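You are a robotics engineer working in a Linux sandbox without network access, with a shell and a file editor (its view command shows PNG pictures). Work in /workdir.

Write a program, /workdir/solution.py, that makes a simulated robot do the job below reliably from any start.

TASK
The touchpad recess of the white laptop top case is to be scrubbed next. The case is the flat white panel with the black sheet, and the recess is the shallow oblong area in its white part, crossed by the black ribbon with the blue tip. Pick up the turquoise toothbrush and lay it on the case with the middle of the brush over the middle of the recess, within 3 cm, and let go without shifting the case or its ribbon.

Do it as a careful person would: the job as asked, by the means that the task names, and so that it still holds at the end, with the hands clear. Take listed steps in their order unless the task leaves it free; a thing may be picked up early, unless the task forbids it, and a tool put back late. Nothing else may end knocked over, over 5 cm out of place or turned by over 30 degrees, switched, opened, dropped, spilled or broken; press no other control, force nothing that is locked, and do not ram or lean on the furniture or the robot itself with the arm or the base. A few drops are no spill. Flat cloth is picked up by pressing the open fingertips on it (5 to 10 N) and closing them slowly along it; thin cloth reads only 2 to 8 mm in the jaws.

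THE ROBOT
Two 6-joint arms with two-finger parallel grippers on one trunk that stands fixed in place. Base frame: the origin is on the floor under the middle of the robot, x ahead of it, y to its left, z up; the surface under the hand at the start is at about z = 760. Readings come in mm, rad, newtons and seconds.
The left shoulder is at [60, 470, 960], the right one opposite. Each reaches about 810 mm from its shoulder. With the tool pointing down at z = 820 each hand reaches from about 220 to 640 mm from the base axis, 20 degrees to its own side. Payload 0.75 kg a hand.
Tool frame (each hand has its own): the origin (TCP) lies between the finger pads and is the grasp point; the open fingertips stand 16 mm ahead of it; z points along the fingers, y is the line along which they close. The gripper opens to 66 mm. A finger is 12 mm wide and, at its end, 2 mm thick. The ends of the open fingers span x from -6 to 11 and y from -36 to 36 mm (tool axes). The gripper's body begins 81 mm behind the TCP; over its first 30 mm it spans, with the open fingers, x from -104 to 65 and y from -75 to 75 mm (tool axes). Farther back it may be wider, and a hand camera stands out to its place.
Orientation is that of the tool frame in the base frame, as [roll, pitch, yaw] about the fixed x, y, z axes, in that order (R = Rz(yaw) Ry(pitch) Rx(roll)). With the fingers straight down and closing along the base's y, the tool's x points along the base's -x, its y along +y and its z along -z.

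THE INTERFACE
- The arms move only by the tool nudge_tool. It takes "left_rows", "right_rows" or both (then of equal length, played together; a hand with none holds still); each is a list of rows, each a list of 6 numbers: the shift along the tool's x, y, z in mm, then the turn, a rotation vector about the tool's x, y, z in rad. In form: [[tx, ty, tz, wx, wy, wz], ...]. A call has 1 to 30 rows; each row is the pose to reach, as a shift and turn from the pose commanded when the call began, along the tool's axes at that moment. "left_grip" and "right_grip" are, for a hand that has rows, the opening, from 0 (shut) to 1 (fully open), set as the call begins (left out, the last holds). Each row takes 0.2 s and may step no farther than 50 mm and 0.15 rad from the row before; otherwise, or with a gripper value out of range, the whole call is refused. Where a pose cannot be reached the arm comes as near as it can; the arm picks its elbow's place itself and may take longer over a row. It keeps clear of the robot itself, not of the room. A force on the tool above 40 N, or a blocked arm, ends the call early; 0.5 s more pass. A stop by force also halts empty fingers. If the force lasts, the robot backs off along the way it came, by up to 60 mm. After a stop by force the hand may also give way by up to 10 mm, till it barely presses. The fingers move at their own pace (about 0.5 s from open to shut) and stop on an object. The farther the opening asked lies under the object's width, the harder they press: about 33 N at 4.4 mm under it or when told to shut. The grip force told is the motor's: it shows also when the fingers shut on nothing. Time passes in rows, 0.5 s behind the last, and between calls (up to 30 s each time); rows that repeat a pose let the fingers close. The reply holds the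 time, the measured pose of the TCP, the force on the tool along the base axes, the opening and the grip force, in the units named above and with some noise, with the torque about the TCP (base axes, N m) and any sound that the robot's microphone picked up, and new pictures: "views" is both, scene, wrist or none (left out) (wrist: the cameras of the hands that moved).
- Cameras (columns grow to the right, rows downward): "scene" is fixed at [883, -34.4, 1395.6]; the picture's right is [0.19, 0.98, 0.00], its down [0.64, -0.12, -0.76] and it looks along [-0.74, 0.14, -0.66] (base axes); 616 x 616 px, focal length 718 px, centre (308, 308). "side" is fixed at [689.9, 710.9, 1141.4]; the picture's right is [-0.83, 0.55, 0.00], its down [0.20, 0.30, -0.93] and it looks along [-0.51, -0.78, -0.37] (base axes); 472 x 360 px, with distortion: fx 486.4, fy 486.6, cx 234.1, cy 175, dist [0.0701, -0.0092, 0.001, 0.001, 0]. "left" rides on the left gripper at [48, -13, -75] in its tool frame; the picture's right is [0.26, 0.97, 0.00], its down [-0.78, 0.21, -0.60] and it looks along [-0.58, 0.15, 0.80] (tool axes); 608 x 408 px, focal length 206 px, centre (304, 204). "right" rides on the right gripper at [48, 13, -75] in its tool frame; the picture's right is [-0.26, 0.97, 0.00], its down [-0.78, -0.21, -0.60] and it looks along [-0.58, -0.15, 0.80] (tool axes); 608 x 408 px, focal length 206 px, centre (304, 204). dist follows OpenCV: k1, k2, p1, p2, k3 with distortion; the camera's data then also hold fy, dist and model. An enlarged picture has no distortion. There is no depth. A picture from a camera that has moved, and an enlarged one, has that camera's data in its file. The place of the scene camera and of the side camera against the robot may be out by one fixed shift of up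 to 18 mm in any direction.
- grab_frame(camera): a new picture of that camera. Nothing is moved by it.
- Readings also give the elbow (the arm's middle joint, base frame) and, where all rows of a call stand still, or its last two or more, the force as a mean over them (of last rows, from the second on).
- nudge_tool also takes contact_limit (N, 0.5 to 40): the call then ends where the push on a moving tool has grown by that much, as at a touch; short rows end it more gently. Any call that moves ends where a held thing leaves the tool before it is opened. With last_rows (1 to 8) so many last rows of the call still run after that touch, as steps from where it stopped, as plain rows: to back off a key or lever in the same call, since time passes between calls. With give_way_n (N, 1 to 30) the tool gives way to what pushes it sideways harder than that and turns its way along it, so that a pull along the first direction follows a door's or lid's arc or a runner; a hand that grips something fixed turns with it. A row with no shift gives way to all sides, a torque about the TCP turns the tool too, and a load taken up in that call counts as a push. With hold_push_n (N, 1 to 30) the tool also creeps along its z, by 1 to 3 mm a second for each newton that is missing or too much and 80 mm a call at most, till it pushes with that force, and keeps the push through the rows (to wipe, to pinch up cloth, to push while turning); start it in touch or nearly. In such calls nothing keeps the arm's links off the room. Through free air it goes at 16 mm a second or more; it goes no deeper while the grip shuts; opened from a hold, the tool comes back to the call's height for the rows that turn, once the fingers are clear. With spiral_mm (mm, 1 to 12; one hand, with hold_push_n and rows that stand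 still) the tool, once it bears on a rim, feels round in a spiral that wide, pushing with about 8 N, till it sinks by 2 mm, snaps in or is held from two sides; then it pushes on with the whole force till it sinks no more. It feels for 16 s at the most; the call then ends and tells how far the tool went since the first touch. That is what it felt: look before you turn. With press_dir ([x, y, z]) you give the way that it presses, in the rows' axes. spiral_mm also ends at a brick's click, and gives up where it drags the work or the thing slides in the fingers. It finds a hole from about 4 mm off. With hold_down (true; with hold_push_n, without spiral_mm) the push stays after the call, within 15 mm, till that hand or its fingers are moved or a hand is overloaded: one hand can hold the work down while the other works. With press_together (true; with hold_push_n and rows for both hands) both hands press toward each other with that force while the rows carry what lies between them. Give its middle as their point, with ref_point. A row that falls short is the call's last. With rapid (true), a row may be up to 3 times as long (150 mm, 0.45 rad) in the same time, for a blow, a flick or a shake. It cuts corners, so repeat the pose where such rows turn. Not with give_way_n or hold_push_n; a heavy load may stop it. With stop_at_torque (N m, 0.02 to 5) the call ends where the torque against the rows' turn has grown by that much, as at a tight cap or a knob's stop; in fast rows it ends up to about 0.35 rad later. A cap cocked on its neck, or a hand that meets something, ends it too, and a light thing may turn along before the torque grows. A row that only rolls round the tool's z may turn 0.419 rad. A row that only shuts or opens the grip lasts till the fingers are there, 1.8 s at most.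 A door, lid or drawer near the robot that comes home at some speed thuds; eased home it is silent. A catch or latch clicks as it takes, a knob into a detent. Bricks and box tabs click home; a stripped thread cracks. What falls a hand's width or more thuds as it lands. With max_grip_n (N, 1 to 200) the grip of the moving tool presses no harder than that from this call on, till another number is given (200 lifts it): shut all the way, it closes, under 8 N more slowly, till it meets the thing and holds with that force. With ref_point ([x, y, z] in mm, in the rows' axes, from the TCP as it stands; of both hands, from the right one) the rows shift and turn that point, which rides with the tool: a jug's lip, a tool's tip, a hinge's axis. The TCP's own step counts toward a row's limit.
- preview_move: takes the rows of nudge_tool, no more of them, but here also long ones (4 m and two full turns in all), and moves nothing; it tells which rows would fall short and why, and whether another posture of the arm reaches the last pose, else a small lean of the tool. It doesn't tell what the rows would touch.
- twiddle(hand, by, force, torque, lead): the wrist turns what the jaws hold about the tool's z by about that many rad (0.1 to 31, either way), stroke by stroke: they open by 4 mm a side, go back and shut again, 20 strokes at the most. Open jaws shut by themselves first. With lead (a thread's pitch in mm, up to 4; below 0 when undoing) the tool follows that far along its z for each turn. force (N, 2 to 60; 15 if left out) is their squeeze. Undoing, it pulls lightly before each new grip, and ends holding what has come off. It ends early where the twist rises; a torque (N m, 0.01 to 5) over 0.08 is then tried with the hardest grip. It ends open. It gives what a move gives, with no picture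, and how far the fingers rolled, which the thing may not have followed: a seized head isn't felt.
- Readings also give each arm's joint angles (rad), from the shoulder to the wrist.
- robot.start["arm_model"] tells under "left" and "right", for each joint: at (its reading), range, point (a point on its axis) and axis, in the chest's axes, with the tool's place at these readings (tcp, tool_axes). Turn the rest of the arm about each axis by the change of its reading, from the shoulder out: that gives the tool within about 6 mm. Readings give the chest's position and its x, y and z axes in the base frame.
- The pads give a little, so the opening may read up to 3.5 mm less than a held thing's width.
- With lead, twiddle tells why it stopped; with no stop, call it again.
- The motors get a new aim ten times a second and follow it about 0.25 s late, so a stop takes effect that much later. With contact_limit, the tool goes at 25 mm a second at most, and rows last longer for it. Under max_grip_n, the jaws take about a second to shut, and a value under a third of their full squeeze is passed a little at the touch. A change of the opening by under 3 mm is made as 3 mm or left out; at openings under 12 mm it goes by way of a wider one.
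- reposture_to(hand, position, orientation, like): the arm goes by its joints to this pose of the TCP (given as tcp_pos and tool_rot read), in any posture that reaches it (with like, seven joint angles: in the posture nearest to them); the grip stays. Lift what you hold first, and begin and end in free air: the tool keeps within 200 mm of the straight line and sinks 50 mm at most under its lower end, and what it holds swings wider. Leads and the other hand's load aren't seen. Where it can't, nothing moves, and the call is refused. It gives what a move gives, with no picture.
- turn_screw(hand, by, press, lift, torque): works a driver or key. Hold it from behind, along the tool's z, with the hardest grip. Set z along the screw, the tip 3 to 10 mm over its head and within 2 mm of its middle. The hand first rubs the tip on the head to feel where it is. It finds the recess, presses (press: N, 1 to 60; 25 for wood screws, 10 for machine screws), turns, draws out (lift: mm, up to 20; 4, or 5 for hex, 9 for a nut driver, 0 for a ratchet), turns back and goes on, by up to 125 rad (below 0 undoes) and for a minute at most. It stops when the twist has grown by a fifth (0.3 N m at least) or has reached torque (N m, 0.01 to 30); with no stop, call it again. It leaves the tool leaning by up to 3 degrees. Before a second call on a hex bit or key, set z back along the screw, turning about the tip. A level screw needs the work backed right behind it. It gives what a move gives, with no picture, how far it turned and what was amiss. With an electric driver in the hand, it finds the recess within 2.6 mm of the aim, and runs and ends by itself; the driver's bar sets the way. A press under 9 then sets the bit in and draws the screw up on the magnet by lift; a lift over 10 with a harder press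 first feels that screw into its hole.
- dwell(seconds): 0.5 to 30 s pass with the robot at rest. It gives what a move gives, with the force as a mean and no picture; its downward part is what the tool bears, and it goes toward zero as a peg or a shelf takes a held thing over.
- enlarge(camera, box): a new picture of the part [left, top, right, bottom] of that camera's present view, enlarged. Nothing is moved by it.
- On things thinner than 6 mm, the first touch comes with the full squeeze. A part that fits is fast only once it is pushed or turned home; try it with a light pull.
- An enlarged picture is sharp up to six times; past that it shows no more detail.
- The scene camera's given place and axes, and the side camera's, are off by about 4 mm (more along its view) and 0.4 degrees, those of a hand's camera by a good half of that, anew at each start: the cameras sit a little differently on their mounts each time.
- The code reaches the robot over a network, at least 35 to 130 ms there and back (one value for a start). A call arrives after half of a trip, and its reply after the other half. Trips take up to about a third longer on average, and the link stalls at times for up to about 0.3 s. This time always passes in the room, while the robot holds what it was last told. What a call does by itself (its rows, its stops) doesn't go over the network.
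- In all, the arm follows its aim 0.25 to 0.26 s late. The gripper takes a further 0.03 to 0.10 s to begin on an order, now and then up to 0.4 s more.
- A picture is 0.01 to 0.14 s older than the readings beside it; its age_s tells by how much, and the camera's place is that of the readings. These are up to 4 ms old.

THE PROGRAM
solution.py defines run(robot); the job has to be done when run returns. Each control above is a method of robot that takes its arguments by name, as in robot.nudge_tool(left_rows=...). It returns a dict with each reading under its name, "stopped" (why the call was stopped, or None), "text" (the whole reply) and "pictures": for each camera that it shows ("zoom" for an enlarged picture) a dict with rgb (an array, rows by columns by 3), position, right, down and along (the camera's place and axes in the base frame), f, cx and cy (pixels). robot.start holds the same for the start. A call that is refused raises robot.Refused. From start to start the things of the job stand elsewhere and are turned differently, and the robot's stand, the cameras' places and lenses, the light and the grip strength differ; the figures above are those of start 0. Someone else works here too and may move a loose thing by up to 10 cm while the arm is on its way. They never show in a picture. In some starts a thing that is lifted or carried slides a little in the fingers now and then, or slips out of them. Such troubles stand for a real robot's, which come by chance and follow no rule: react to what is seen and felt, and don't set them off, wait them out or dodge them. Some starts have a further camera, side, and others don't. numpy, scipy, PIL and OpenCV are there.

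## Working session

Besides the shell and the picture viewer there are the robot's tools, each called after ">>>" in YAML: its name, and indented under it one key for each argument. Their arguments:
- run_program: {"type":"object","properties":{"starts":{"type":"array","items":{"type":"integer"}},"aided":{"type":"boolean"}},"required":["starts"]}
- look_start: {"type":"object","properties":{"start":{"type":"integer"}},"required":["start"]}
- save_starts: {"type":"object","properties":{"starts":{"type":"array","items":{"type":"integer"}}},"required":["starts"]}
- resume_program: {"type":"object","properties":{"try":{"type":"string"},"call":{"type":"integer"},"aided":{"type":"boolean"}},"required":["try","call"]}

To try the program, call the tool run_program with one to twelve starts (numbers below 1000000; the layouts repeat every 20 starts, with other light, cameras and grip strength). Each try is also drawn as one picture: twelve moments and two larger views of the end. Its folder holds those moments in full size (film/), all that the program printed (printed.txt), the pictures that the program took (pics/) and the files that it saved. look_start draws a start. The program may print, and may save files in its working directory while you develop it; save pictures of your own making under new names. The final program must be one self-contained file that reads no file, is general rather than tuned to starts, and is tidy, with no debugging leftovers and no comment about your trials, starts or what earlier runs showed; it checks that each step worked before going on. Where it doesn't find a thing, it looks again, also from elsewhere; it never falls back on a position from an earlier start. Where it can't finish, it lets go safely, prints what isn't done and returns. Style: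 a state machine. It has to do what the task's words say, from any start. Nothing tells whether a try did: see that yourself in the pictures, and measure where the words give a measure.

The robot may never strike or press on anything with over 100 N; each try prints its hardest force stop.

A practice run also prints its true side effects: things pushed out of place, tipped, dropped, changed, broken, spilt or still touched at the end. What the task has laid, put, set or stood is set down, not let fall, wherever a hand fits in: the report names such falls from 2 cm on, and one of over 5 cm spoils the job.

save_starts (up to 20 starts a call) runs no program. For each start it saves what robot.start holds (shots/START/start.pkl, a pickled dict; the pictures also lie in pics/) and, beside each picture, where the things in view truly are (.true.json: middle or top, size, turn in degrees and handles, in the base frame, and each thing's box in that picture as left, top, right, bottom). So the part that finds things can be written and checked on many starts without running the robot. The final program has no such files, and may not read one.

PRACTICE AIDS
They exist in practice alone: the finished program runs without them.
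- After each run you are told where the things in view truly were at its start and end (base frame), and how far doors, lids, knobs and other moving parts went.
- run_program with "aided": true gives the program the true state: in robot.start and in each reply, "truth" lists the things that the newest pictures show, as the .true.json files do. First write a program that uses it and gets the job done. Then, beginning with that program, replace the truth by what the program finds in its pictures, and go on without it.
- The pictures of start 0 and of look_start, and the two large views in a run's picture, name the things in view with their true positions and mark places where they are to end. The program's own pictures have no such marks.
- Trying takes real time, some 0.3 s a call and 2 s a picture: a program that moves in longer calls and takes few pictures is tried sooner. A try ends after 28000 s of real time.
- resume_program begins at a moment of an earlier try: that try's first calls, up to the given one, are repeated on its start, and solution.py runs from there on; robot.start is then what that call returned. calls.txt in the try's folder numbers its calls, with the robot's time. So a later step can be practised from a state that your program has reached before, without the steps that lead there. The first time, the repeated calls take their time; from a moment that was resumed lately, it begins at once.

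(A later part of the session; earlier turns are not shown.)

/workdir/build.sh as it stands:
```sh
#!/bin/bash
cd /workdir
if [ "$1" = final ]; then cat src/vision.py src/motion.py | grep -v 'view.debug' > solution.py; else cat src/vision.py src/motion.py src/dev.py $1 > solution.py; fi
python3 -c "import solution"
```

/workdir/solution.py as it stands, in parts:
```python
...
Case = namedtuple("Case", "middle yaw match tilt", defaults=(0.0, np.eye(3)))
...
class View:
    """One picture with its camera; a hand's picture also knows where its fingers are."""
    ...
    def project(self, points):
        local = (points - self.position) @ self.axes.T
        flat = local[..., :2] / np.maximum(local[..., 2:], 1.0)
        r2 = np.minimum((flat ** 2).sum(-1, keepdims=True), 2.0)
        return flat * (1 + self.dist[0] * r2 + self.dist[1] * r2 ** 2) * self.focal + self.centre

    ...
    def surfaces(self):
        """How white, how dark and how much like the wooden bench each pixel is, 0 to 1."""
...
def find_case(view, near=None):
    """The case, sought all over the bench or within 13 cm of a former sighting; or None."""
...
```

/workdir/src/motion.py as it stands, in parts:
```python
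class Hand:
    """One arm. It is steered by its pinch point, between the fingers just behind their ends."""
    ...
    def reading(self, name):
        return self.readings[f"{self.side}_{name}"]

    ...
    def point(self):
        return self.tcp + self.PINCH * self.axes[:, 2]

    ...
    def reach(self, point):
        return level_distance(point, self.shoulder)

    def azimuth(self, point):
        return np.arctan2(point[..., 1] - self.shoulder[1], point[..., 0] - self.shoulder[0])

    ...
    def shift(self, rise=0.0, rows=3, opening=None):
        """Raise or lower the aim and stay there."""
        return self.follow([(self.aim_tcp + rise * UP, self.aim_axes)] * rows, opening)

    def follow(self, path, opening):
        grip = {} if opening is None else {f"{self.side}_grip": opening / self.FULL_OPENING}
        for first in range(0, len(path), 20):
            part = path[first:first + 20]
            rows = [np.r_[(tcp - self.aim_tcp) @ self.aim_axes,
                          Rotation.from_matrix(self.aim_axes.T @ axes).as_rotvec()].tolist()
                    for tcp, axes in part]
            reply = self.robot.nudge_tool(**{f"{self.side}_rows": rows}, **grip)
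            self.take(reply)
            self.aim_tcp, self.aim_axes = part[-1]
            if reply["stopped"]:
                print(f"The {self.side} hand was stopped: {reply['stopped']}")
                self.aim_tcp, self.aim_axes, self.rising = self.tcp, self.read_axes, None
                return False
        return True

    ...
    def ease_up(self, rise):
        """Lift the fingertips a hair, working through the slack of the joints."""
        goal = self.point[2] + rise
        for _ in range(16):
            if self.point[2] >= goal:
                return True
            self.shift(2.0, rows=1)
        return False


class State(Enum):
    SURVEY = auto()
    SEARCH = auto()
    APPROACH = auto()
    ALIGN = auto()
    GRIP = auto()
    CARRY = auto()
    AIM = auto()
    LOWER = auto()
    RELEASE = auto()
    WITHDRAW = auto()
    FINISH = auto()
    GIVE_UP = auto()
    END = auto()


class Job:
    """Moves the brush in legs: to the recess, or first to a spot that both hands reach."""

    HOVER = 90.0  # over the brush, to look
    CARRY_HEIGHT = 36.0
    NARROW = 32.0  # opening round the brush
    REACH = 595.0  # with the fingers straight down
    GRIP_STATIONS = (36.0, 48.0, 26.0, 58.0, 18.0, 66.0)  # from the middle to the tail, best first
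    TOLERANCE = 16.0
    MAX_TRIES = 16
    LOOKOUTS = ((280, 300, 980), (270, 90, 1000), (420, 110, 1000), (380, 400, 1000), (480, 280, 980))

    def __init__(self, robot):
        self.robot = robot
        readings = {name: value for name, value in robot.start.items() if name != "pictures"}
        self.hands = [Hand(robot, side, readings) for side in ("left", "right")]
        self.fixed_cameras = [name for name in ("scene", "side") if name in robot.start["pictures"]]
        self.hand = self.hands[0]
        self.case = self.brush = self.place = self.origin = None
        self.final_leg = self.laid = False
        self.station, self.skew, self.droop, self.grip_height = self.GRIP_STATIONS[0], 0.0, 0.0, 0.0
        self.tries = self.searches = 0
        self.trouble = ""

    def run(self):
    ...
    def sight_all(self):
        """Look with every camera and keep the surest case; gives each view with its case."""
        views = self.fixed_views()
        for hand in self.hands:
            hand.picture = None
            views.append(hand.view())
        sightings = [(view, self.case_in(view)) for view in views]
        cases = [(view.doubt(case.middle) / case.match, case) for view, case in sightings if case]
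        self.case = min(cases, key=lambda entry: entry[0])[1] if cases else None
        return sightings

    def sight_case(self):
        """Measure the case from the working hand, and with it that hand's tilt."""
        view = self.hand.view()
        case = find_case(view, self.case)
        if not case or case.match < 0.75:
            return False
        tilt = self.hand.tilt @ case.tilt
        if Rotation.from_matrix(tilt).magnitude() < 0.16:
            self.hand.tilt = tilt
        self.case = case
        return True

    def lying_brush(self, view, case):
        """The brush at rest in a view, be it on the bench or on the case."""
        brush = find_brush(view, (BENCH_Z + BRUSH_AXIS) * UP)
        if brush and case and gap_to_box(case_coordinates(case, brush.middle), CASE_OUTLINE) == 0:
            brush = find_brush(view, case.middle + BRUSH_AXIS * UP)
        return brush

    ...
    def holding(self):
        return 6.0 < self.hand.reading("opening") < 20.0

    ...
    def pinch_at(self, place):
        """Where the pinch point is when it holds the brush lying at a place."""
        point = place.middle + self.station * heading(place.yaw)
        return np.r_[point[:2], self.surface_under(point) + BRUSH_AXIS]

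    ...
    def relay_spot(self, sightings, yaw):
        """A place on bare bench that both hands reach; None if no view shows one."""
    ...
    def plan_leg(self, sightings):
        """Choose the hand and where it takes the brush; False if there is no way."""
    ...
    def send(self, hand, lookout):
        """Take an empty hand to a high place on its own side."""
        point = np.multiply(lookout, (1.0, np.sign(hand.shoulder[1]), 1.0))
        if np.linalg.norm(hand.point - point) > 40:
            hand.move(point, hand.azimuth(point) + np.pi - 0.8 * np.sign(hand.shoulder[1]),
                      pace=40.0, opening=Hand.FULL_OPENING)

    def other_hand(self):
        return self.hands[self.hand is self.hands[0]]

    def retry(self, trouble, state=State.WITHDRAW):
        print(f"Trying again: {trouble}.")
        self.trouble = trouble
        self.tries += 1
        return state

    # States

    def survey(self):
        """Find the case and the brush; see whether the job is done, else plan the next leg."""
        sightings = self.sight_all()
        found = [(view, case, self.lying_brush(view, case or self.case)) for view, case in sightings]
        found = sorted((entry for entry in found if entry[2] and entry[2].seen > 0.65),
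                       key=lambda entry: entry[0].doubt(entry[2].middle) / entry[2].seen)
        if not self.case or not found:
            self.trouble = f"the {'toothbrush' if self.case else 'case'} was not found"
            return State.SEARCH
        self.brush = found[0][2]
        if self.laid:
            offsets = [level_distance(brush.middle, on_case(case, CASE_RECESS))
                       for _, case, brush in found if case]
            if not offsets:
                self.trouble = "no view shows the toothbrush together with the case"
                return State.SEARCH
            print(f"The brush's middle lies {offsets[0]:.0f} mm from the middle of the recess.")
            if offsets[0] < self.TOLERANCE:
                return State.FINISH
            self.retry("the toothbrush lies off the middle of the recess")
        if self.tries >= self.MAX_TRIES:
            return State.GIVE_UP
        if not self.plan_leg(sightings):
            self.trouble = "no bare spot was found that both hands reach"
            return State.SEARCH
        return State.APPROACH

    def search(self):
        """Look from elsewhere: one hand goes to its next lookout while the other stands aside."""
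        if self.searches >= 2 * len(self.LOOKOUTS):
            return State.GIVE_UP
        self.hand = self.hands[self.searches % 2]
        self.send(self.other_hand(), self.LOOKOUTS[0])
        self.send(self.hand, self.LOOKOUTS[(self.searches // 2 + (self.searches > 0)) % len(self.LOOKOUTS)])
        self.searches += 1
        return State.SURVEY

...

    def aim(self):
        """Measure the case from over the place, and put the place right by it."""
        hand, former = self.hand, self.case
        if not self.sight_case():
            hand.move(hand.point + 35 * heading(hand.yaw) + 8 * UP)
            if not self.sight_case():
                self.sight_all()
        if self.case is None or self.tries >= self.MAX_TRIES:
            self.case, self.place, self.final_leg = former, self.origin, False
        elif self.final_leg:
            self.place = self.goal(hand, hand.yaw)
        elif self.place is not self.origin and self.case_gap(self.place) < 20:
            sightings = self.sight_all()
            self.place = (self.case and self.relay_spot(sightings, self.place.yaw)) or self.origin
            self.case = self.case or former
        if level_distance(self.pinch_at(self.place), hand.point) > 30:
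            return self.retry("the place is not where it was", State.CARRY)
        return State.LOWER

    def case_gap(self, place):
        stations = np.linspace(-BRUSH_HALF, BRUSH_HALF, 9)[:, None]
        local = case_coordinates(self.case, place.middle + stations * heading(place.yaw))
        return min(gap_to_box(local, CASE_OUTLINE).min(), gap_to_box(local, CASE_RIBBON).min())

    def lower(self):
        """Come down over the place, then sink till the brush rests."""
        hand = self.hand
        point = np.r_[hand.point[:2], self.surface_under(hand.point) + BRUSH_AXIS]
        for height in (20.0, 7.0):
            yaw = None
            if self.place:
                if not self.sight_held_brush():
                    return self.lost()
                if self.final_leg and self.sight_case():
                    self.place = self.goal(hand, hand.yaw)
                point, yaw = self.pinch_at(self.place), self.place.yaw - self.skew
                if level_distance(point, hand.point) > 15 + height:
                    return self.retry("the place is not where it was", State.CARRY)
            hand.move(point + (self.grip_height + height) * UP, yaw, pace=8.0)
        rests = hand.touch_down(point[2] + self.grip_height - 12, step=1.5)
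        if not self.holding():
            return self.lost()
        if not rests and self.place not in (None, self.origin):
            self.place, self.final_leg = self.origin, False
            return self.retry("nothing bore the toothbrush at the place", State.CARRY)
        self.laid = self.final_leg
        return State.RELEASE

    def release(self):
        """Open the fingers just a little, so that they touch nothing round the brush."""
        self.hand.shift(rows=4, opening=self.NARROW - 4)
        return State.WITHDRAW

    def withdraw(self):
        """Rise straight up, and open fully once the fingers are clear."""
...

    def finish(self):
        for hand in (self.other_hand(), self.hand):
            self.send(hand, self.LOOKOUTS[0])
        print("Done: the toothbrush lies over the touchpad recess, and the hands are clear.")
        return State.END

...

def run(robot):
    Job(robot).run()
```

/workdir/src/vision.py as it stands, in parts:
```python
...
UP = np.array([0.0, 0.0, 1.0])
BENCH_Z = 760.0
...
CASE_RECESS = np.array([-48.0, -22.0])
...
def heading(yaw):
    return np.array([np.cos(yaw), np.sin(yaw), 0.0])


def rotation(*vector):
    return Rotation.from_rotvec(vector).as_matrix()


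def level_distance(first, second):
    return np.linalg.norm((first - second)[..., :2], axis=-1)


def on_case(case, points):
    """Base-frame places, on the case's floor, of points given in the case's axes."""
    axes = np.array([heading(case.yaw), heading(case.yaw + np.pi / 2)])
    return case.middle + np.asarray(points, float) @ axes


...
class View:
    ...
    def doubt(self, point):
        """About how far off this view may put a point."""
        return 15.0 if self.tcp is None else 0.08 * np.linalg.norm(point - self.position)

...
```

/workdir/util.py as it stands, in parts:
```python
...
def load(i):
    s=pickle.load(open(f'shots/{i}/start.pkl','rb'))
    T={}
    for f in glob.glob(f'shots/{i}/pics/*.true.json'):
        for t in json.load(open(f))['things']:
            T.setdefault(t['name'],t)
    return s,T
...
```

```bash
cd /workdir && for s in 1 2 8 15 5; do echo == $s; grep -v '^  ' runs/006_start$s/trace.txt; done
```

```text
== 1
SURVEY>APPROACH l t0 pt[380 173 952] tilt[0 0] B[332 124]91 m1.00 C[ 452 -164  770]0 m0.96 P[322 -36]90 |true [333, 114, 768] -90 0
APPROACH>ALIGN l t10 pt[332 162 855] tilt[0 0] C[ 452 -164  770]0 m0.96 |true [333, 114, 768] -90 0
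ALIGN>GRIP l t16 pt[335 141 775] tilt[0 0] B[330 109]87 m0.99 |true [333, 114, 768] -90 0
GRIP>CARRY l t36 pt[329 146 800] tilt[0 0] s36 dr0 sk0 gh1.8 o15.0 |true [332, 113, 802] -88 0
CARRY>AIM l t40 pt[323   0 801] tilt[0 0] s37 dr-0 sk2 gh1.8 o15.0 |true [328, -32, 803] -87 1
AIM>LOWER l t42 pt[323  30 811] tilt[0 0] C[ 452 -164  770]0 m0.96 P[322 -36]90 |true [327, -2, 812] -88 1
LOWER>RELEASE l t60 pt[322  -1 767] tilt[0 0] s37 dr-0 sk2 gh1.8 o15.0 |true [326, -33, 768] -88 1
RELEASE>WITHDRAW l t61 pt[322  -1 766] tilt[0 0] |true [326, -32, 768] -88 0
WITHDRAW>SURVEY l t65 pt[323  -2 855] tilt[0 0] |true [326, -32, 768] -88 0
SURVEY>APPROACH r t65 pt[ 285 -296  984] tilt[0 0] B[326 -25]93 m1.00 C[ 452 -164  770]0 m0.96 P[ 452 -164]90 |true [326, -32, 768] -88 0
APPROACH>ALIGN r t75 pt[324   6 850] tilt[0 0] C[ 452 -164  770]0 m0.96 |true [326, -32, 768] -88 0
ALIGN>GRIP r t80 pt[322   4 773] tilt[0 0] B[318 -33]84 m0.99 |true [326, -32, 768] -88 0
GRIP>CARRY r t100 pt[317  -7 798] tilt[0 0] s36 dr0 sk2 gh4.3 o13.9 |true [321, -34, 797] -86 1
CARRY>AIM r t105 pt[ 451 -136  804] tilt[0 0] s28 dr6 sk1 gh4.3 o13.9 |true [457, -163, 803] -81 1
AIM>LOWER r t105 pt[ 452 -136  804] tilt[1 3] C[ 443 -170  768]-9 m0.89 P[ 443 -165]81 |true [457, -163, 803] -81 1
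LOWER>RELEASE r t121 pt[ 448 -139  775] tilt[2 2] s29 dr6 sk1 gh4.3 o13.9 |true [448, -166, 774] -91 1
RELEASE>WITHDRAW r t122 pt[ 448 -139  775] tilt[2 2] |true [449, -166, 774] -90 6
WITHDRAW>SURVEY r t126 pt[ 449 -138  855] tilt[2 2] |true [449, -166, 774] -90 6
SURVEY>FINISH r t126 pt[ 449 -138  855] tilt[2 2] B[ 445 -163]82 m0.98 C[ 444 -169  768]-8 m0.95 P[ 443 -167]81 |true [449, -166, 774] -90 6
FINISH>END r t134 pt[ 284 -296  996] tilt[2 2] |true [449, -166, 774] -90 6
== 2
SURVEY>APPROACH l t0 pt[350 229 998] tilt[0 0] B[391 288]91 m0.99 C[ 403 -126  770]1 m0.99 P[274 -40]91 |true [393, 289, 768] -90 0
APPROACH>ALIGN l t10 pt[389 323 853] tilt[0 0] C[ 374 -123  766]-3 m0.80 |true [393, 289, 768] -90 0
ALIGN>GRIP l t14 pt[393 321 773] tilt[0 0] B[392 286]87 m0.98 |true [393, 289, 768] -90 0
GRIP>CARRY l t30 pt[386 326 800] tilt[0 0] s36 dr0 sk0 gh2.3 o14.8 |true [388, 289, 801] -88 1
CARRY>AIM l t39 pt[275   0 800] tilt[0 0] s41 dr6 sk3 gh2.3 o14.8 |true [279, -35, 800] -87 1
AIM>LOWER l t39 pt[275   0 800] tilt[0 1] C[ 388 -134  766]-3 m0.83 P[274 -40]91 |true [279, -35, 800] -87 1
LOWER>RELEASE l t52 pt[275  -2 768] tilt[0 1] s41 dr6 sk2 gh2.3 o14.8 |true [279, -36, 768] -87 1
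RELEASE>WITHDRAW l t54 pt[275  -1 768] tilt[0 1] |true [279, -36, 768] -87 0
WITHDRAW>SURVEY l t57 pt[275  -2 855] tilt[0 1] |true [279, -36, 768] -87 0
SURVEY>APPROACH r t57 pt[ 284 -295  985] tilt[0 0] B[278 -40]94 m1.00 C[ 403 -126  770]1 m0.99 P[ 403 -126]91 |true [279, -36, 768] -87 0
APPROACH>ALIGN r t67 pt[277  -8 854] tilt[-2  0] C[ 392 -127  768]-4 m0.82 |true [279, -36, 768] -87 0
ALIGN>WITHDRAW r t69 pt[280  -1 809] tilt[-2  0] B[281 -35]89 m0.98 |true [285, 38, 768] -87 0
WITHDRAW>SURVEY r t70 pt[281   1 855] tilt[-2  0] |true [286, 49, 768] -87 0
SURVEY>APPROACH l t70 pt[280 295 998] tilt[0 1] B[285  46]94 m1.00 C[ 403 -126  770]1 m0.99 P[270 -40]91 |true [286, 49, 768] -87 0
APPROACH>ALIGN l t80 pt[279  89 851] tilt[0 1] C[ 403 -126  770]1 m0.99 |true [286, 49, 768] -87 0
ALIGN>GRIP l t85 pt[284  80 773] tilt[0 1] B[284  44]90 m0.98 |true [286, 49, 768] -87 0
GRIP>CARRY l t101 pt[280  88 801] tilt[0 1] s36 dr0 sk2 gh5.3 o15.1 |true [285, 50, 798] -85 1
CARRY>AIM l t104 pt[270   8 796] tilt[0 1] s42 dr3 sk2 gh5.3 o15.1 |true [274, -30, 795] -87 1
AIM>LOWER l t104 pt[270   8 796] tilt[0 1] C[ 388 -134  766]-3 m0.84 P[270 -40]91 |true [274, -30, 795] -87 1
LOWER>RELEASE l t117 pt[269   0 770] tilt[0 1] s43 dr3 sk2 gh5.3 o15.1 |true [273, -37, 768] -87 0
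RELEASE>WITHDRAW l t118 pt[269   1 770] tilt[0 1] |true [273, -37, 768] -87 0
WITHDRAW>SURVEY l t122 pt[270  -1 854] tilt[0 1] |true [273, -37, 768] -87 0
SURVEY>APPROACH r t122 pt[ 280 -296  997] tilt[-2  0] B[273 -41]94 m1.00 C[ 403 -126  770]1 m1.00 P[ 403 -126]91 |true [273, -37, 768] -87 0
APPROACH>ALIGN r t132 pt[271  -9 854] tilt[-2  0] C[ 393 -127  768]-4 m0.86 |true [273, -37, 768] -87 0
ALIGN>GRIP r t137 pt[275   0 773] tilt[-2  0] B[275 -36]89 m0.99 |true [273, -37, 768] -87 0
GRIP>CARRY r t154 pt[273  -5 800] tilt[-2  0] s36 dr0 sk2 gh1.9 o14.3 |true [273, -36, 802] -86 1
CARRY>AIM r t159 pt[396 -98 788] tilt[-2  0] s32 dr3 sk1 gh1.9 o14.3 |true [398, -129, 789] -86 1
AIM>LOWER r t159 pt[396 -97 788] tilt[-2  0] C[ 400 -122  768]-3 m0.82 P[ 400 -121]87 |true [398, -129, 789] -86 1
LOWER>RELEASE r t174 pt[404 -86 773] tilt[-2  1] s32 dr3 sk1 gh1.9 o14.3 |true [402, -118, 774] -90 1
RELEASE>WITHDRAW r t175 pt[404 -86 772] tilt[-2  1] |true [400, -118, 774] -94 6
WITHDRAW>SURVEY r t179 pt[405 -85 855] tilt[-2  1] |true [400, -118, 774] -94 6
SURVEY>FINISH r t179 pt[405 -85 855] tilt[-2  1] B[ 402 -115]82 m0.98 C[ 403 -126  769]1 m0.96 P[ 401 -120]87 |true [400, -118, 774] -94 6
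FINISH>END r t186 pt[ 284 -297  995] tilt[-2  1] |true [400, -118, 774] -94 6
== 8
SURVEY>APPROACH l t0 pt[ 352  227 1036] tilt[0 0] B[335 207]90 m1.00 C[440 -73 768]-0 m0.97 P[310 -36]90 |true [343, 208, 768] -90 0
APPROACH>ALIGN l t10 pt[333 244 854] tilt[0 0] C[440 -73 768]-0 m0.97 |true [343, 208, 768] -90 0
ALIGN>WITHDRAW l t11 pt[343 249 809] tilt[0 0] B[401 236]95 m0.99 |true [403, 233, 768] -82 0
WITHDRAW>SURVEY l t13 pt[344 248 855] tilt[0 0] |true [403, 233, 768] -82 0
SURVEY>APPROACH l t13 pt[344 248 855] tilt[0 0] B[395 232]99 m0.99 C[440 -73 768]-0 m0.95 P[310 -36]90 |true [403, 233, 768] -82 0
APPROACH>ALIGN l t15 pt[385 270 850] tilt[0 0] C[440 -73 768]-0 m0.95 |true [403, 233, 768] -82 0
ALIGN>GRIP l t20 pt[397 273 773] tilt[0 0] B[401 237]96 m0.98 |true [403, 233, 768] -82 0
GRIP>CARRY l t35 pt[389 276 800] tilt[0 0] s36 dr0 sk0 gh2.2 o15.2 |true [397, 230, 801] -79 0
CARRY>AIM l t42 pt[311   9 801] tilt[0 0] s43 dr3 sk3 gh2.2 o15.2 |true [309, -40, 805] -88 1
AIM>LOWER l t42 pt[311   8 801] tilt[3 1] C[449 -75 767]-1 m0.97 P[310 -36]90 |true [309, -40, 805] -88 1
LOWER>RELEASE l t58 pt[310   4 764] tilt[3 1] s42 dr3 sk2 gh2.2 o15.2 |true [308, -43, 768] -89 0
RELEASE>WITHDRAW l t60 pt[310   5 764] tilt[3 1] |true [308, -43, 768] -89 0
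WITHDRAW>SURVEY l t63 pt[310   5 855] tilt[3 1] |true [308, -43, 768] -89 0
SURVEY>APPROACH r t63 pt[ 285 -296  984] tilt[0 0] B[298 -45]91 m1.00 C[440 -73 768]-0 m0.97 P[440 -73]90 |true [308, -43, 768] -89 0
APPROACH>ALIGN r t73 pt[297 -12 853] tilt[0 0] C[440 -73 768]-0 m0.97 |true [308, -43, 768] -89 0
ALIGN>GRIP r t78 pt[305  -3 774] tilt[0 0] B[305 -40]93 m0.99 |true [308, -43, 768] -89 0
GRIP>CARRY r t96 pt[301 -11 800] tilt[0 0] s36 dr0 sk2 gh2.5 o14.0 |true [306, -43, 801] -87 1
CARRY>AIM r t100 pt[440 -41 799] tilt[0 0] s31 dr6 sk1 gh2.5 o14.0 |true [441, -73, 798] -92 2
AIM>LOWER r t100 pt[441 -41 799] tilt[3 1] C[447 -70 768]1 m0.96 P[447 -67]91 |true [441, -73, 798] -92 2
LOWER>RELEASE r t129 pt[451 -32 774] tilt[ 2 -1] s30 dr3 sk0 gh2.5 o14.0 |true [452, -63, 775] -91 3
RELEASE>WITHDRAW r t131 pt[450 -33 773] tilt[ 2 -1] |true [452, -63, 774] -91 6
WITHDRAW>SURVEY r t134 pt[451 -33 855] tilt[ 2 -1] |true [452, -63, 774] -91 6
SURVEY>FINISH r t134 pt[451 -33 855] tilt[ 2 -1] B[452 -61]91 m0.98 C[440 -73 768]-0 m0.95 P[447 -67]91 |true [452, -63, 774] -91 6
FINISH>END r t141 pt[ 283 -296  997] tilt[ 2 -1] |true [452, -63, 774] -91 6
== 15
SURVEY>APPROACH l t0 pt[ 404  292 1045] tilt[0 0] B[403 300]90 m0.98 C[448 -76 769]-0 m0.95 P[310 -36]90 |true [404, 302, 768] -90 0
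APPROACH>ALIGN l t10 pt[402 336 854] tilt[-1  0] C[467 -69 773]3 m0.81 |true [404, 302, 768] -90 0
ALIGN>WITHDRAW l t12 pt[405 335 809] tilt[-1  0] B[482 307]94 m0.99 |true [477, 307, 768] -88 0
WITHDRAW>SURVEY l t13 pt[406 334 854] tilt[-1  0] |true [477, 307, 768] -88 0
SURVEY>APPROACH l t13 pt[406 334 854] tilt[-1  0] B[477 305]93 m0.98 C[448 -76 769]-0 m0.93 P[318 -36]90 |true [477, 307, 768] -88 0
APPROACH>ALIGN l t16 pt[469 341 852] tilt[-1 -1] C[468 -74 769]3 m0.78 |true [477, 307, 768] -88 0
ALIGN>GRIP l t21 pt[475 338 773] tilt[-1 -1] B[478 303]95 m0.99 |true [477, 307, 768] -88 0
GRIP>CARRY l t36 pt[468 341 800] tilt[-1 -1] s36 dr0 sk0 gh2.1 o14.7 |true [471, 306, 801] -85 2
CARRY>AIM l t47 pt[319  -1 800] tilt[-1 -1] s36 dr3 sk1 gh2.1 o14.3 |true [320, -29, 802] -93 2
AIM>LOWER l t47 pt[319  -1 800] tilt[ 1 -1] C[453 -78 768]7 m0.83 P[318 -36]90 |true [320, -29, 802] -93 2
LOWER>RELEASE l t64 pt[319  -3 764] tilt[ 1 -1] s35 dr3 sk1 gh2.1 o14.3 |true [320, -31, 768] -93 0
RELEASE>WITHDRAW l t66 pt[319  -2 764] tilt[ 1 -1] |true [320, -31, 768] -93 0
WITHDRAW>SURVEY l t70 pt[319  -3 855] tilt[ 1 -1] |true [320, -31, 768] -93 0
SURVEY>APPROACH r t70 pt[ 285 -297  985] tilt[0 0] B[317 -34]87 m0.99 C[448 -76 769]-0 m0.96 P[448 -76]90 |true [320, -31, 768] -93 0
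APPROACH>ALIGN r t79 pt[318  -2 852] tilt[0 0] C[447 -82 766]-1 m0.98 |true [320, -31, 768] -93 0
ALIGN>GRIP r t84 pt[326   3 772] tilt[0 0] B[320 -33]84 m0.98 |true [320, -31, 768] -93 0
GRIP>CARRY r t102 pt[322  -4 800] tilt[0 0] s36 dr0 sk1 gh0.7 o13.9 |true [319, -31, 804] -93 1
CARRY>AIM r t106 pt[447 -45 799] tilt[0 0] s30 dr6 sk-0 gh0.7 o13.9 |true [448, -72, 801] -87 3
AIM>LOWER r t106 pt[447 -45 799] tilt[-2  1] C[449 -73 764]-2 m0.89 P[449 -70]88 |true [448, -72, 801] -87 3
LOWER>RELEASE r t121 pt[452 -38 771] tilt[-2  1] s30 dr6 sk0 gh0.7 o13.9 |true [451, -66, 774] -89 1
RELEASE>WITHDRAW r t123 pt[452 -38 771] tilt[-2  1] |true [453, -66, 774] -89 6
WITHDRAW>SURVEY r t126 pt[452 -38 853] tilt[-2  1] |true [453, -66, 774] -89 6
SURVEY>FINISH r t126 pt[452 -38 853] tilt[-2  1] B[453 -66]88 m0.98 C[449 -71 764]-3 m0.94 P[449 -70]88 |true [453, -66, 774] -89 6
FINISH>END r t134 pt[ 284 -297 1002] tilt[-2  1] |true [453, -66, 774] -89 6
== 5
SURVEY>APPROACH l t0 pt[ 329  131 1010] tilt[0 0] B[465 135]90 m0.99 C[ 455 -125  769]0 m0.97 P[326 -36]90 |true [456, 141, 768] -90 0
APPROACH>ALIGN l t10 pt[460 174 851] tilt[0 3] C[ 446 -117  766]-1 m0.80 |true [456, 141, 768] -90 0
ALIGN>GRIP l t14 pt[457 180 773] tilt[0 3] B[456 145]89 m0.98 |true [456, 141, 768] -90 0
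GRIP>CARRY l t30 pt[450 185 800] tilt[0 3] s36 dr0 sk0 gh2.6 o15.2 |true [452, 141, 801] -87 3
CARRY>AIM l t38 pt[326   5 800] tilt[0 3] s41 dr3 sk4 gh2.6 o15.2 |true [327, -39, 802] -89 1
AIM>LOWER l t38 pt[326   4 800] tilt[1 1] C[ 444 -121  768]-0 m0.75 P[326 -36]90 |true [327, -39, 802] -89 1
LOWER>RELEASE l t51 pt[327   1 767] tilt[1 1] s40 dr3 sk4 gh2.6 o15.2 |true [327, -43, 768] -89 1
RELEASE>WITHDRAW l t54 pt[327   1 767] tilt[1 1] |true [327, -43, 768] -89 0
WITHDRAW>SURVEY l t57 pt[328   0 855] tilt[1 1] |true [327, -43, 768] -89 0
SURVEY>APPROACH r t57 pt[ 284 -296  983] tilt[0 0] B[334 -50]91 m0.99 C[ 455 -125  769]0 m0.96 P[ 455 -125]90 |true [327, -43, 768] -89 0
APPROACH>ALIGN r t67 pt[332 -19 851] tilt[ 1 -2] C[ 459 -106  767]7 m1.00 |true [327, -43, 768] -89 0
ALIGN>GRIP r t71 pt[326  -3 772] tilt[ 1 -2] B[331 -39]97 m0.99 |true [327, -43, 768] -89 0
GRIP>CARRY r t90 pt[321 -11 801] tilt[ 1 -2] s36 dr0 sk4 gh1.1 o13.7 |true [324, -43, 803] -88 0
CARRY>AIM r t94 pt[450 -98 797] tilt[ 1 -2] s30 dr6 sk1 gh1.1 o13.7 |true [448, -129, 798] -96 3
AIM>LOWER r t94 pt[450 -97 797] tilt[-1 -2] C[ 450 -119  764]6 m0.96 P[ 450 -115]96 |true [448, -129, 798] -96 3
LOWER>RELEASE r t109 pt[449 -83 772] tilt[-1 -2] s30 dr6 sk1 gh1.1 o13.7 |true [450, -114, 774] -90 1
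RELEASE>WITHDRAW r t110 pt[449 -83 772] tilt[-1 -2] |true [451, -114, 774] -90 6
WITHDRAW>SURVEY r t114 pt[450 -82 856] tilt[-1 -2] |true [451, -114, 774] -90 6
SURVEY>FINISH r t114 pt[450 -82 856] tilt[-1 -2] B[ 459 -119]90 m0.97 C[ 455 -125  769]0 m0.99 P[ 451 -114]96 |true [451, -114, 774] -90 6
FINISH>END r t121 pt[ 285 -294  999] tilt[-1 -2] |true [451, -114, 774] -90 6
```

```bash
cd /workdir && cat > t_case.py <<'EOF'
import sys,pickle,cv2,numpy as np
from solution import *
run_=sys.argv[1]
log=pickle.load(open(f'runs/{run_}/log.pkl','rb'))
for i,(st,r) in enumerate(log):
    c=list(r['pictures'])[0]
    T=r['T']
    print(i,st,c,T.get('laptop top case',{}).get('centre'),T.get('laptop top case',{}).get('yaw'),T.get('keyboard ribbon',{}).get('centre'))
EOF
python3 t_case.py 006_start8 | tail -22; python3 t_case.py 006_start3 | head -30; cat shots/8/pics/000_scene.true.json | head -60
```

```text
15 CARRY left [496.0, -49.0, 767.0] -90.0 [431.0, -66.0, 769.0]
16 CARRY left [496.0, -49.0, 767.0] -90.0 [431.0, -66.0, 769.0]
17 CARRY left [496.0, -49.0, 767.0] -90.0 [431.0, -66.0, 769.0]
18 CARRY left [496.0, -49.0, 767.0] -90.0 [431.0, -66.0, 769.0]
19 LOWER left [496.0, -49.0, 767.0] -90.0 [431.0, -66.0, 769.0]
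20 SURVEY scene [496.0, -49.0, 767.0] -90.0 [431.0, -66.0, 769.0]
21 SURVEY side [496.0, -49.0, 767.0] -90.0 [431.0, -66.0, 769.0]
22 SURVEY left [496.0, -49.0, 767.0] -90.0 [431.0, -66.0, 769.0]
23 SURVEY right [496.0, -49.0, 767.0] -90.0 [431.0, -66.0, 769.0]
24 APPROACH right [496.0, -49.0, 767.0] -90.0 [431.0, -66.0, 769.0]
25 ALIGN right [496.0, -49.0, 767.0] -90.0 [431.0, -66.0, 769.0]
26 ALIGN right [496.0, -49.0, 767.0] -90.0 [431.0, -66.0, 769.0]
27 GRIP right [496.0, -49.0, 767.0] -90.0 [431.0, -66.0, 769.0]
28 GRIP right [496.0, -49.0, 767.0] -90.0 [431.0, -66.0, 769.0]
29 CARRY right [496.0, -49.0, 767.0] -90.0 [431.0, -66.0, 769.0]
30 CARRY right [496.0, -49.0, 767.0] -90.0 [431.0, -66.0, 769.0]
31 CARRY right [496.0, -49.0, 767.0] -90.0 [431.0, -66.0, 769.0]
32 LOWER right [496.0, -49.0, 767.0] -90.0 [431.0, -66.0, 768.0]
33 SURVEY scene [496.0, -48.0, 767.0] -90.0 [432.0, -66.0, 768.0]
34 SURVEY side [496.0, -48.0, 767.0] -90.0 [432.0, -66.0, 768.0]
35 SURVEY left [496.0, -48.0, 767.0] -90.0 [432.0, -66.0, 768.0]
36 SURVEY right [496.0, -48.0, 767.0] -90.0 [432.0, -66.0, 768.0]
0 SURVEY scene [496.0, -99.0, 767.0] -90.0 [431.0, -116.0, 769.0]
1 SURVEY side [496.0, -99.0, 767.0] -90.0 [431.0, -116.0, 769.0]
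2 SURVEY left [496.0, -99.0, 767.0] -90.0 [431.0, -116.0, 769.0]
3 SURVEY right [496.0, -99.0, 767.0] -90.0 [431.0, -116.0, 769.0]
4 APPROACH left [496.0, -99.0, 767.0] -90.0 [431.0, -116.0, 769.0]
5 ALIGN left [496.0, -99.0, 767.0] -90.0 [431.0, -116.0, 769.0]
6 ALIGN left [496.0, -99.0, 767.0] -90.0 [431.0, -116.0, 769.0]
7 GRIP left [496.0, -99.0, 767.0] -90.0 [431.0, -116.0, 769.0]
8 GRIP left [496.0, -99.0, 767.0] -90.0 [431.0, -116.0, 769.0]
9 CARRY left [496.0, -99.0, 767.0] -90.0 [431.0, -116.0, 769.0]
10 CARRY left [496.0, -99.0, 767.0] -90.0 [431.0, -116.0, 769.0]
11 CARRY left [496.0, -99.0, 767.0] -90.0 [431.0, -116.0, 769.0]
12 CARRY left [496.0, -99.0, 767.0] -90.0 [431.0, -116.0, 769.0]
13 CARRY left [496.0, -99.0, 767.0] -90.0 [431.0, -116.0, 769.0]
14 AIM left [496.0, -99.0, 767.0] -90.0 [431.0, -116.0, 769.0]
15 AIM scene [496.0, -99.0, 767.0] -90.0 [431.0, -116.0, 769.0]
16 AIM side [496.0, -99.0, 767.0] -90.0 [431.0, -116.0, 769.0]
17 AIM left [496.0, -99.0, 767.0] -90.0 [431.0, -116.0, 769.0]
18 AIM right [496.0, -99.0, 767.0] -90.0 [431.0, -116.0, 769.0]
19 CARRY left [496.0, -99.0, 767.0] -90.0 [431.0, -116.0, 769.0]
20 AIM left [496.0, -99.0, 767.0] -90.0 [431.0, -116.0, 769.0]
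21 AIM scene [496.0, -99.0, 767.0] -90.0 [431.0, -116.0, 769.0]
22 AIM side [496.0, -99.0, 767.0] -90.0 [431.0, -116.0, 769.0]
23 AIM left [496.0, -99.0, 767.0] -90.0 [431.0, -116.0, 769.0]
24 AIM right [496.0, -99.0, 767.0] -90.0 [431.0, -116.0, 769.0]
25 CARRY left [496.0, -99.0, 767.0] -90.0 [431.0, -116.0, 769.0]
26 CARRY left [496.0, -99.0, 767.0] -90.0 [431.0, -116.0, 769.0]
27 AIM left [496.0, -99.0, 767.0] -90.0 [431.0, -116.0, 769.0]
28 AIM scene [496.0, -99.0, 767.0] -90.0 [431.0, -116.0, 769.0]
29 AIM side [496.0, -99.0, 767.0] -90.0 [431.0, -116.0, 769.0]
{"time_s": 0.0, "things": [{"name": "old toothbrush", "centre": [343.0, 208.0, 768.0], "size": [164.0, 16.0, 15.0], "yaw": -90.0, "tilt": 0, "foot_top_z": [760.0, 775.0], "box": [358, 330, 492, 372]}, {"name": "touchpad recess", "top": [448.0, -71.0, 767.0], "size": [128.0, 62.0], "yaw": -90.0}, {"name": "keyboard ribbon", "centre": [431.0, -66.0, 769.0], "corners": [[483.0, -78.0, 768.0], [483.0, -54.0, 768.0], [380.0, -54.0, 766.0], [380.0, -78.0, 766.0]], "top_z": 773.0, "own_corners": [[380.0, -54.0, 766.0], [380.0, -78.0, 766.0], [483.0, -78.0, 768.0], [483.0, -54.0, 768.0]], "lies_open": 1.0, "box": [182, 443, 246, 531]}, {"name": "laptop top case", "centre": [496.0, -49.0, 767.0], "size": [287.0, 187.0, 14.0], "yaw": -90.0, "tilt": 0, "foot_top_z": [760.0, 773.0], "box": [59, 412, 466, 616]}, {"name": "touchpad bracket", "centre": [648.0, 152.0, 762.0], "size": [122.0, 57.0, 2.0], "yaw": -94.0, "tilt": 0, "foot_top_z": [761.0, 763.0], "box": [501, 548, 616, 616]}]}Traceback (most recent call last):
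  File "/workdir/t_case.py", line 8, in <module>
    print(i,st,c,T.get('laptop top case',{}).get('centre'),T.get('laptop top case',{}).get('yaw'),T.get('keyboard ribbon',{}).get('centre'))
    ~~~~~^^^^^^^^^^^^^^^^^^^^^^^^^^^^^^^^^^^^^^^^^^^^^^^^^^^^^^^^^^^^^^^^^^^^^^^^^^^^^^^^^^^^^^^^^^^^^^^^^^^^^^^^^^^^^^^^^^^^^^^^^^^^^^^^^^^
BrokenPipeError: [Errno 32] Broken pipe
```

```bash
cd /workdir && cat > t_view.py <<'EOF'
import sys,pickle,cv2,numpy as np
from solution import *
def getview(r):
    c=list(r['pictures'])[0]; p=dict(r['pictures'][c]); p['rgb']=cv2.imdecode(p['rgb'],1)
    if c in('left','right'):
        return c,View(p,np.array(r[c+'_tcp_pos']),Rotation.from_euler('xyz',r[c+'_tool_rot']).as_matrix(),r[c+'_opening'])
    return c,View(p)
if __name__=='__main__':
    log=pickle.load(open(f'runs/{sys.argv[1]}/log.pkl','rb'))
    tiles=[]
    for i in map(int,sys.argv[2:]):
        st,r=log[i]; c,v=getview(r)
        t=r['T'].get('laptop top case',{'centre':[470,-99,767]})
        near=Case(np.array(t['centre']),0.0)
        v.debug=None
        case=find_case(v,near)
        img=v.rgb.astype(np.uint8).copy(); s=(v.surfaces()*255).astype(np.uint8)
        if v.debug:
            pose,pts,ag,_=v.debug
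            for q,a in zip(v.project(pts),ag): cv2.circle(img,tuple(q.round().astype(int).tolist()),1,(0,255,0) if a else (255,0,0),-1)
        print(i,st,c,case and (case.middle.round(),np.degrees(case.yaw).round(),round(case.match,2),np.degrees(Rotation.from_matrix(case.tilt).as_rotvec()).round(1)),t['centre'], v.debug and v.debug[3])
        tiles.append(cv2.resize(np.hstack([img,s]),(1216,408)))
    cv2.imwrite('pics/a.png',np.vstack(tiles)[...,::-1])
EOF
python3 t_view.py 006_start3 4 13 14
```

```text
4 APPROACH left (array([ 503., -102.,  767.]), np.float64(1.0), np.float64(0.78), array([ 0.3, -1.1,  0. ])) [496.0, -99.0, 767.0] [229.  43.]
13 CARRY left (array([ 492., -100.,  771.]), np.float64(1.0), np.float64(0.7), array([-0.4, -1.1,  0. ])) [496.0, -99.0, 767.0] [51. 27.]
14 AIM left (array([ 495., -101.,  769.]), np.float64(0.0), np.float64(0.65), array([-0.2, -1.2,  0. ])) [496.0, -99.0, 767.0] [37. 23.]
```

View /workdir/pics/a.png

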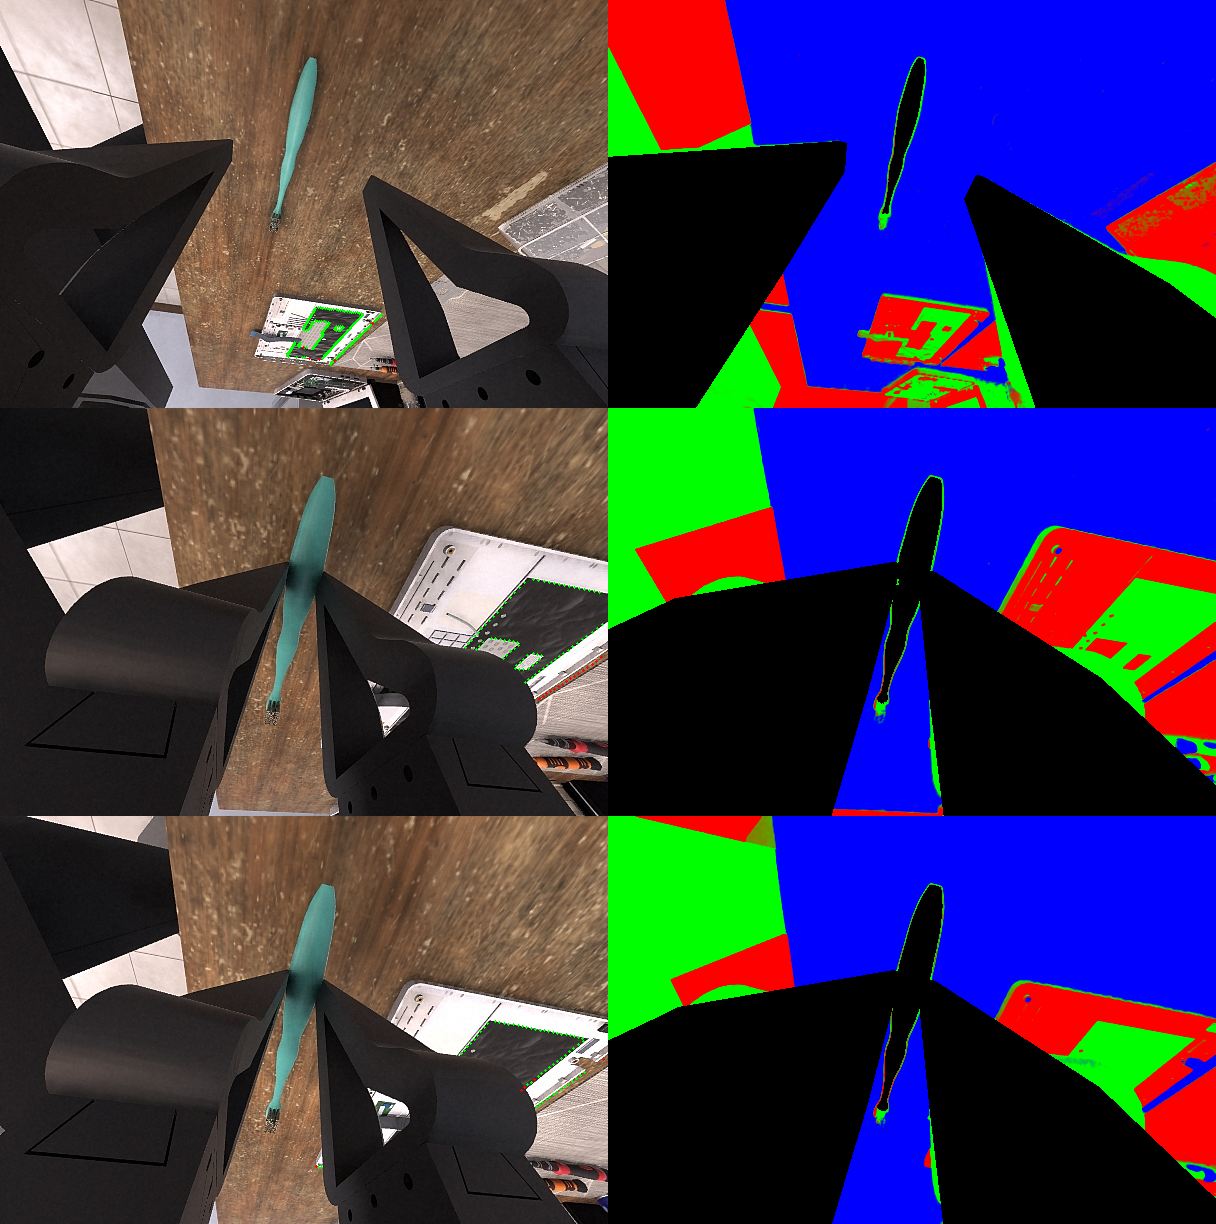

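```bash
cd /workdir && python3 - <<'EOF'
import re
p='src/motion.py'; s=open(p).read()
def rep(a,b):
    global s
    assert s.count(a)==1,(s.count(a),a)
    s=s.replace(a,b)
rep('''        """Lift the fingertips a hair, working through the slack of the joints."""
        goal = self.point[2] + rise
        for _ in range(16):
            if self.point[2] >= goal:
                return True
            self.shift(2.0, rows=1)
        return False
''','''        """Lift the fingertips a hair; by the shoulder alone, so that they drag on nothing."""
        goal = self.point[2] + rise
        axis = np.cross(heading(self.azimuth(self.point)), UP)
        for step in [5.0] + [2.0] * 18:
            if self.point[2] >= goal:
                return True
            swing = rotation(*axis * step / self.reach(self.point))
            self.follow([(self.shoulder + swing @ (self.aim_tcp - self.shoulder), swing @ self.aim_axes)])
        return False
''')
rep('def follow(self, path, opening):','def follow(self, path, opening=None):')
rep('''    FINISH = auto()
''','''    CLEAR = auto()
    FINISH = auto()
''')
rep('''    TOLERANCE = 16.0
''','''    TOLERANCE = 22.0
''')
rep('''        self.case = min(cases, key=lambda entry: entry[0])[1] if cases else None
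        return sightings
''','''        if not cases:
            return None
        self.case = min(cases, key=lambda entry: entry[0])[1]
        return sightings
''')
rep('''        """Look with every camera and keep the surest case; gives each view with its case."""''',
    '''        """Each camera's view with its case, the surest of which is kept; None if none shows it."""''')
rep('''        if not case or case.match < 0.75:
            return False
''','''        if not case or (case.match < 0.75 and level_distance(case.middle, self.case.middle) > 30):
            return False
''')
rep('''        print(f"Trying again: {trouble}.")
        self.trouble = trouble
        self.tries += 1
        return state
''','''        self.trouble = trouble
        self.tries += 1
        if self.tries > self.MAX_TRIES:
            return State.GIVE_UP
        print(f"Trying again: {trouble}.")
        return state

    def take_back(self, trouble):
        """Return the held brush to where it was picked up."""
        self.place, self.final_leg = self.origin, False
        return self.retry(trouble, State.CARRY)
''')
a=s.index('    def survey(self):'); b=s.index('    def search(self):')
s=s[:a]+'''    def survey(self):
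        """Find the case and the brush; see whether the job is done, else plan the next leg."""
        sightings = self.sight_all()
        found = [(view, case, self.lying_brush(view, case or self.case)) for view, case in sightings or ()]
        found = sorted((entry for entry in found if entry[2] and entry[2].seen > 0.65),
                       key=lambda entry: entry[0].doubt(entry[2].middle) / entry[2].seen)
        if not found:
            self.trouble = f"the {'toothbrush' if sightings else 'case'} was not found"
            return State.SEARCH
        self.brush = found[0][2]
        if self.laid:
            offsets = [level_distance(brush.middle, on_case(case, CASE_RECESS))
                       for _, case, brush in found if case]
            if not offsets:
                self.trouble = "no view shows the toothbrush together with the case"
                return State.SEARCH
            print(f"The brush's middle lies {offsets[0]:.0f} mm from the middle of the recess.")
            if offsets[0] < self.TOLERANCE:
                clear = all(hand.point[2] > self.CLEAR_Z for hand in self.hands)
                return State.FINISH if clear else State.CLEAR
            self.laid = False
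        if not self.plan_leg(sightings):
            self.trouble = "no bare spot was found that both hands reach"
            return State.SEARCH
        self.legs += 1
        if self.legs > self.MAX_TRIES:
            self.trouble = "it did not come to lie there in many tries"
            return State.GIVE_UP
        return State.APPROACH

'''+s[b:]
rep('self.tries = self.searches = 0','self.tries = self.legs = self.searches = 0')
rep('''    NARROW = 32.0''','''    CLEAR_Z = 920.0
    NARROW = 32.0''')
a=s.index('    def aim(self):'); b=s.index('    def case_gap(self')
s=s[:a]+'''    def aim(self):
        """Measure the case from over the place, and put the place right by it."""
        if self.place is self.origin:
            return State.LOWER
        if not self.sight_case() and not self.sight_all():
            return self.take_back("the case was not found")
        if self.final_leg:
            self.place = self.goal(self.hand, self.hand.yaw)
        elif self.case_gap(self.place) < 20:
            self.place = self.relay_spot(self.sight_all() or (), self.place.yaw)
            if not self.place:
                return self.take_back("no bare spot was found that both hands reach")
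        if level_distance(self.pinch_at(self.place), self.hand.point) > 30:
            return self.retry("the place is not where it was", State.CARRY)
        return State.LOWER

'''+s[b:]
rep('''        if not rests and self.place not in (None, self.origin):
            self.place, self.final_leg = self.origin, False
            return self.retry("nothing bore the toothbrush at the place", State.CARRY)
''','''        if not rests and self.place and self.place is not self.origin:
            return self.take_back("nothing bore the toothbrush at the place")
''')
a=s.index('    def finish(self):'); b=s.index('def run(robot):')
s=s[:a]+'''    def clear(self):
        """Take both hands well away, then check the brush once more."""
        if not all([self.send(hand, self.LOOKOUTS[0]) for hand in (self.other_hand(), self.hand)]):
            return self.retry("a hand was stopped on its way out", State.SURVEY)
        return State.SURVEY

    def finish(self):
        print("Done: the toothbrush lies over the touchpad recess, and the hands are clear.")
        return State.END

    def give_up(self):
        """Set down what is held, let go and clear the hands."""
        print(f"Not done: the toothbrush is not known to lie over the recess; {self.trouble}.")
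        if self.holding():
            self.place, self.final_leg = None, False
            self.lower()
        if self.hand.reading("opening") < self.NARROW - 8:
            self.release()
        if self.hand.point[2] < BENCH_Z + self.HOVER:
            self.withdraw()
        self.clear()
        return State.END


'''+s[b:]
rep('''        """Take an empty hand to a high place on its own side."""''','''        """Take an empty hand to a high place on its own side; False if it doesn't get there."""''')
rep('''                      pace=40.0, opening=Hand.FULL_OPENING)

    def other_hand''','''                      pace=40.0, opening=Hand.FULL_OPENING)
        return np.linalg.norm(hand.point - point) < 55

    def other_hand''')
open(p,'w').write(s)
EOF
./build.sh
```

```text
(no output)
```

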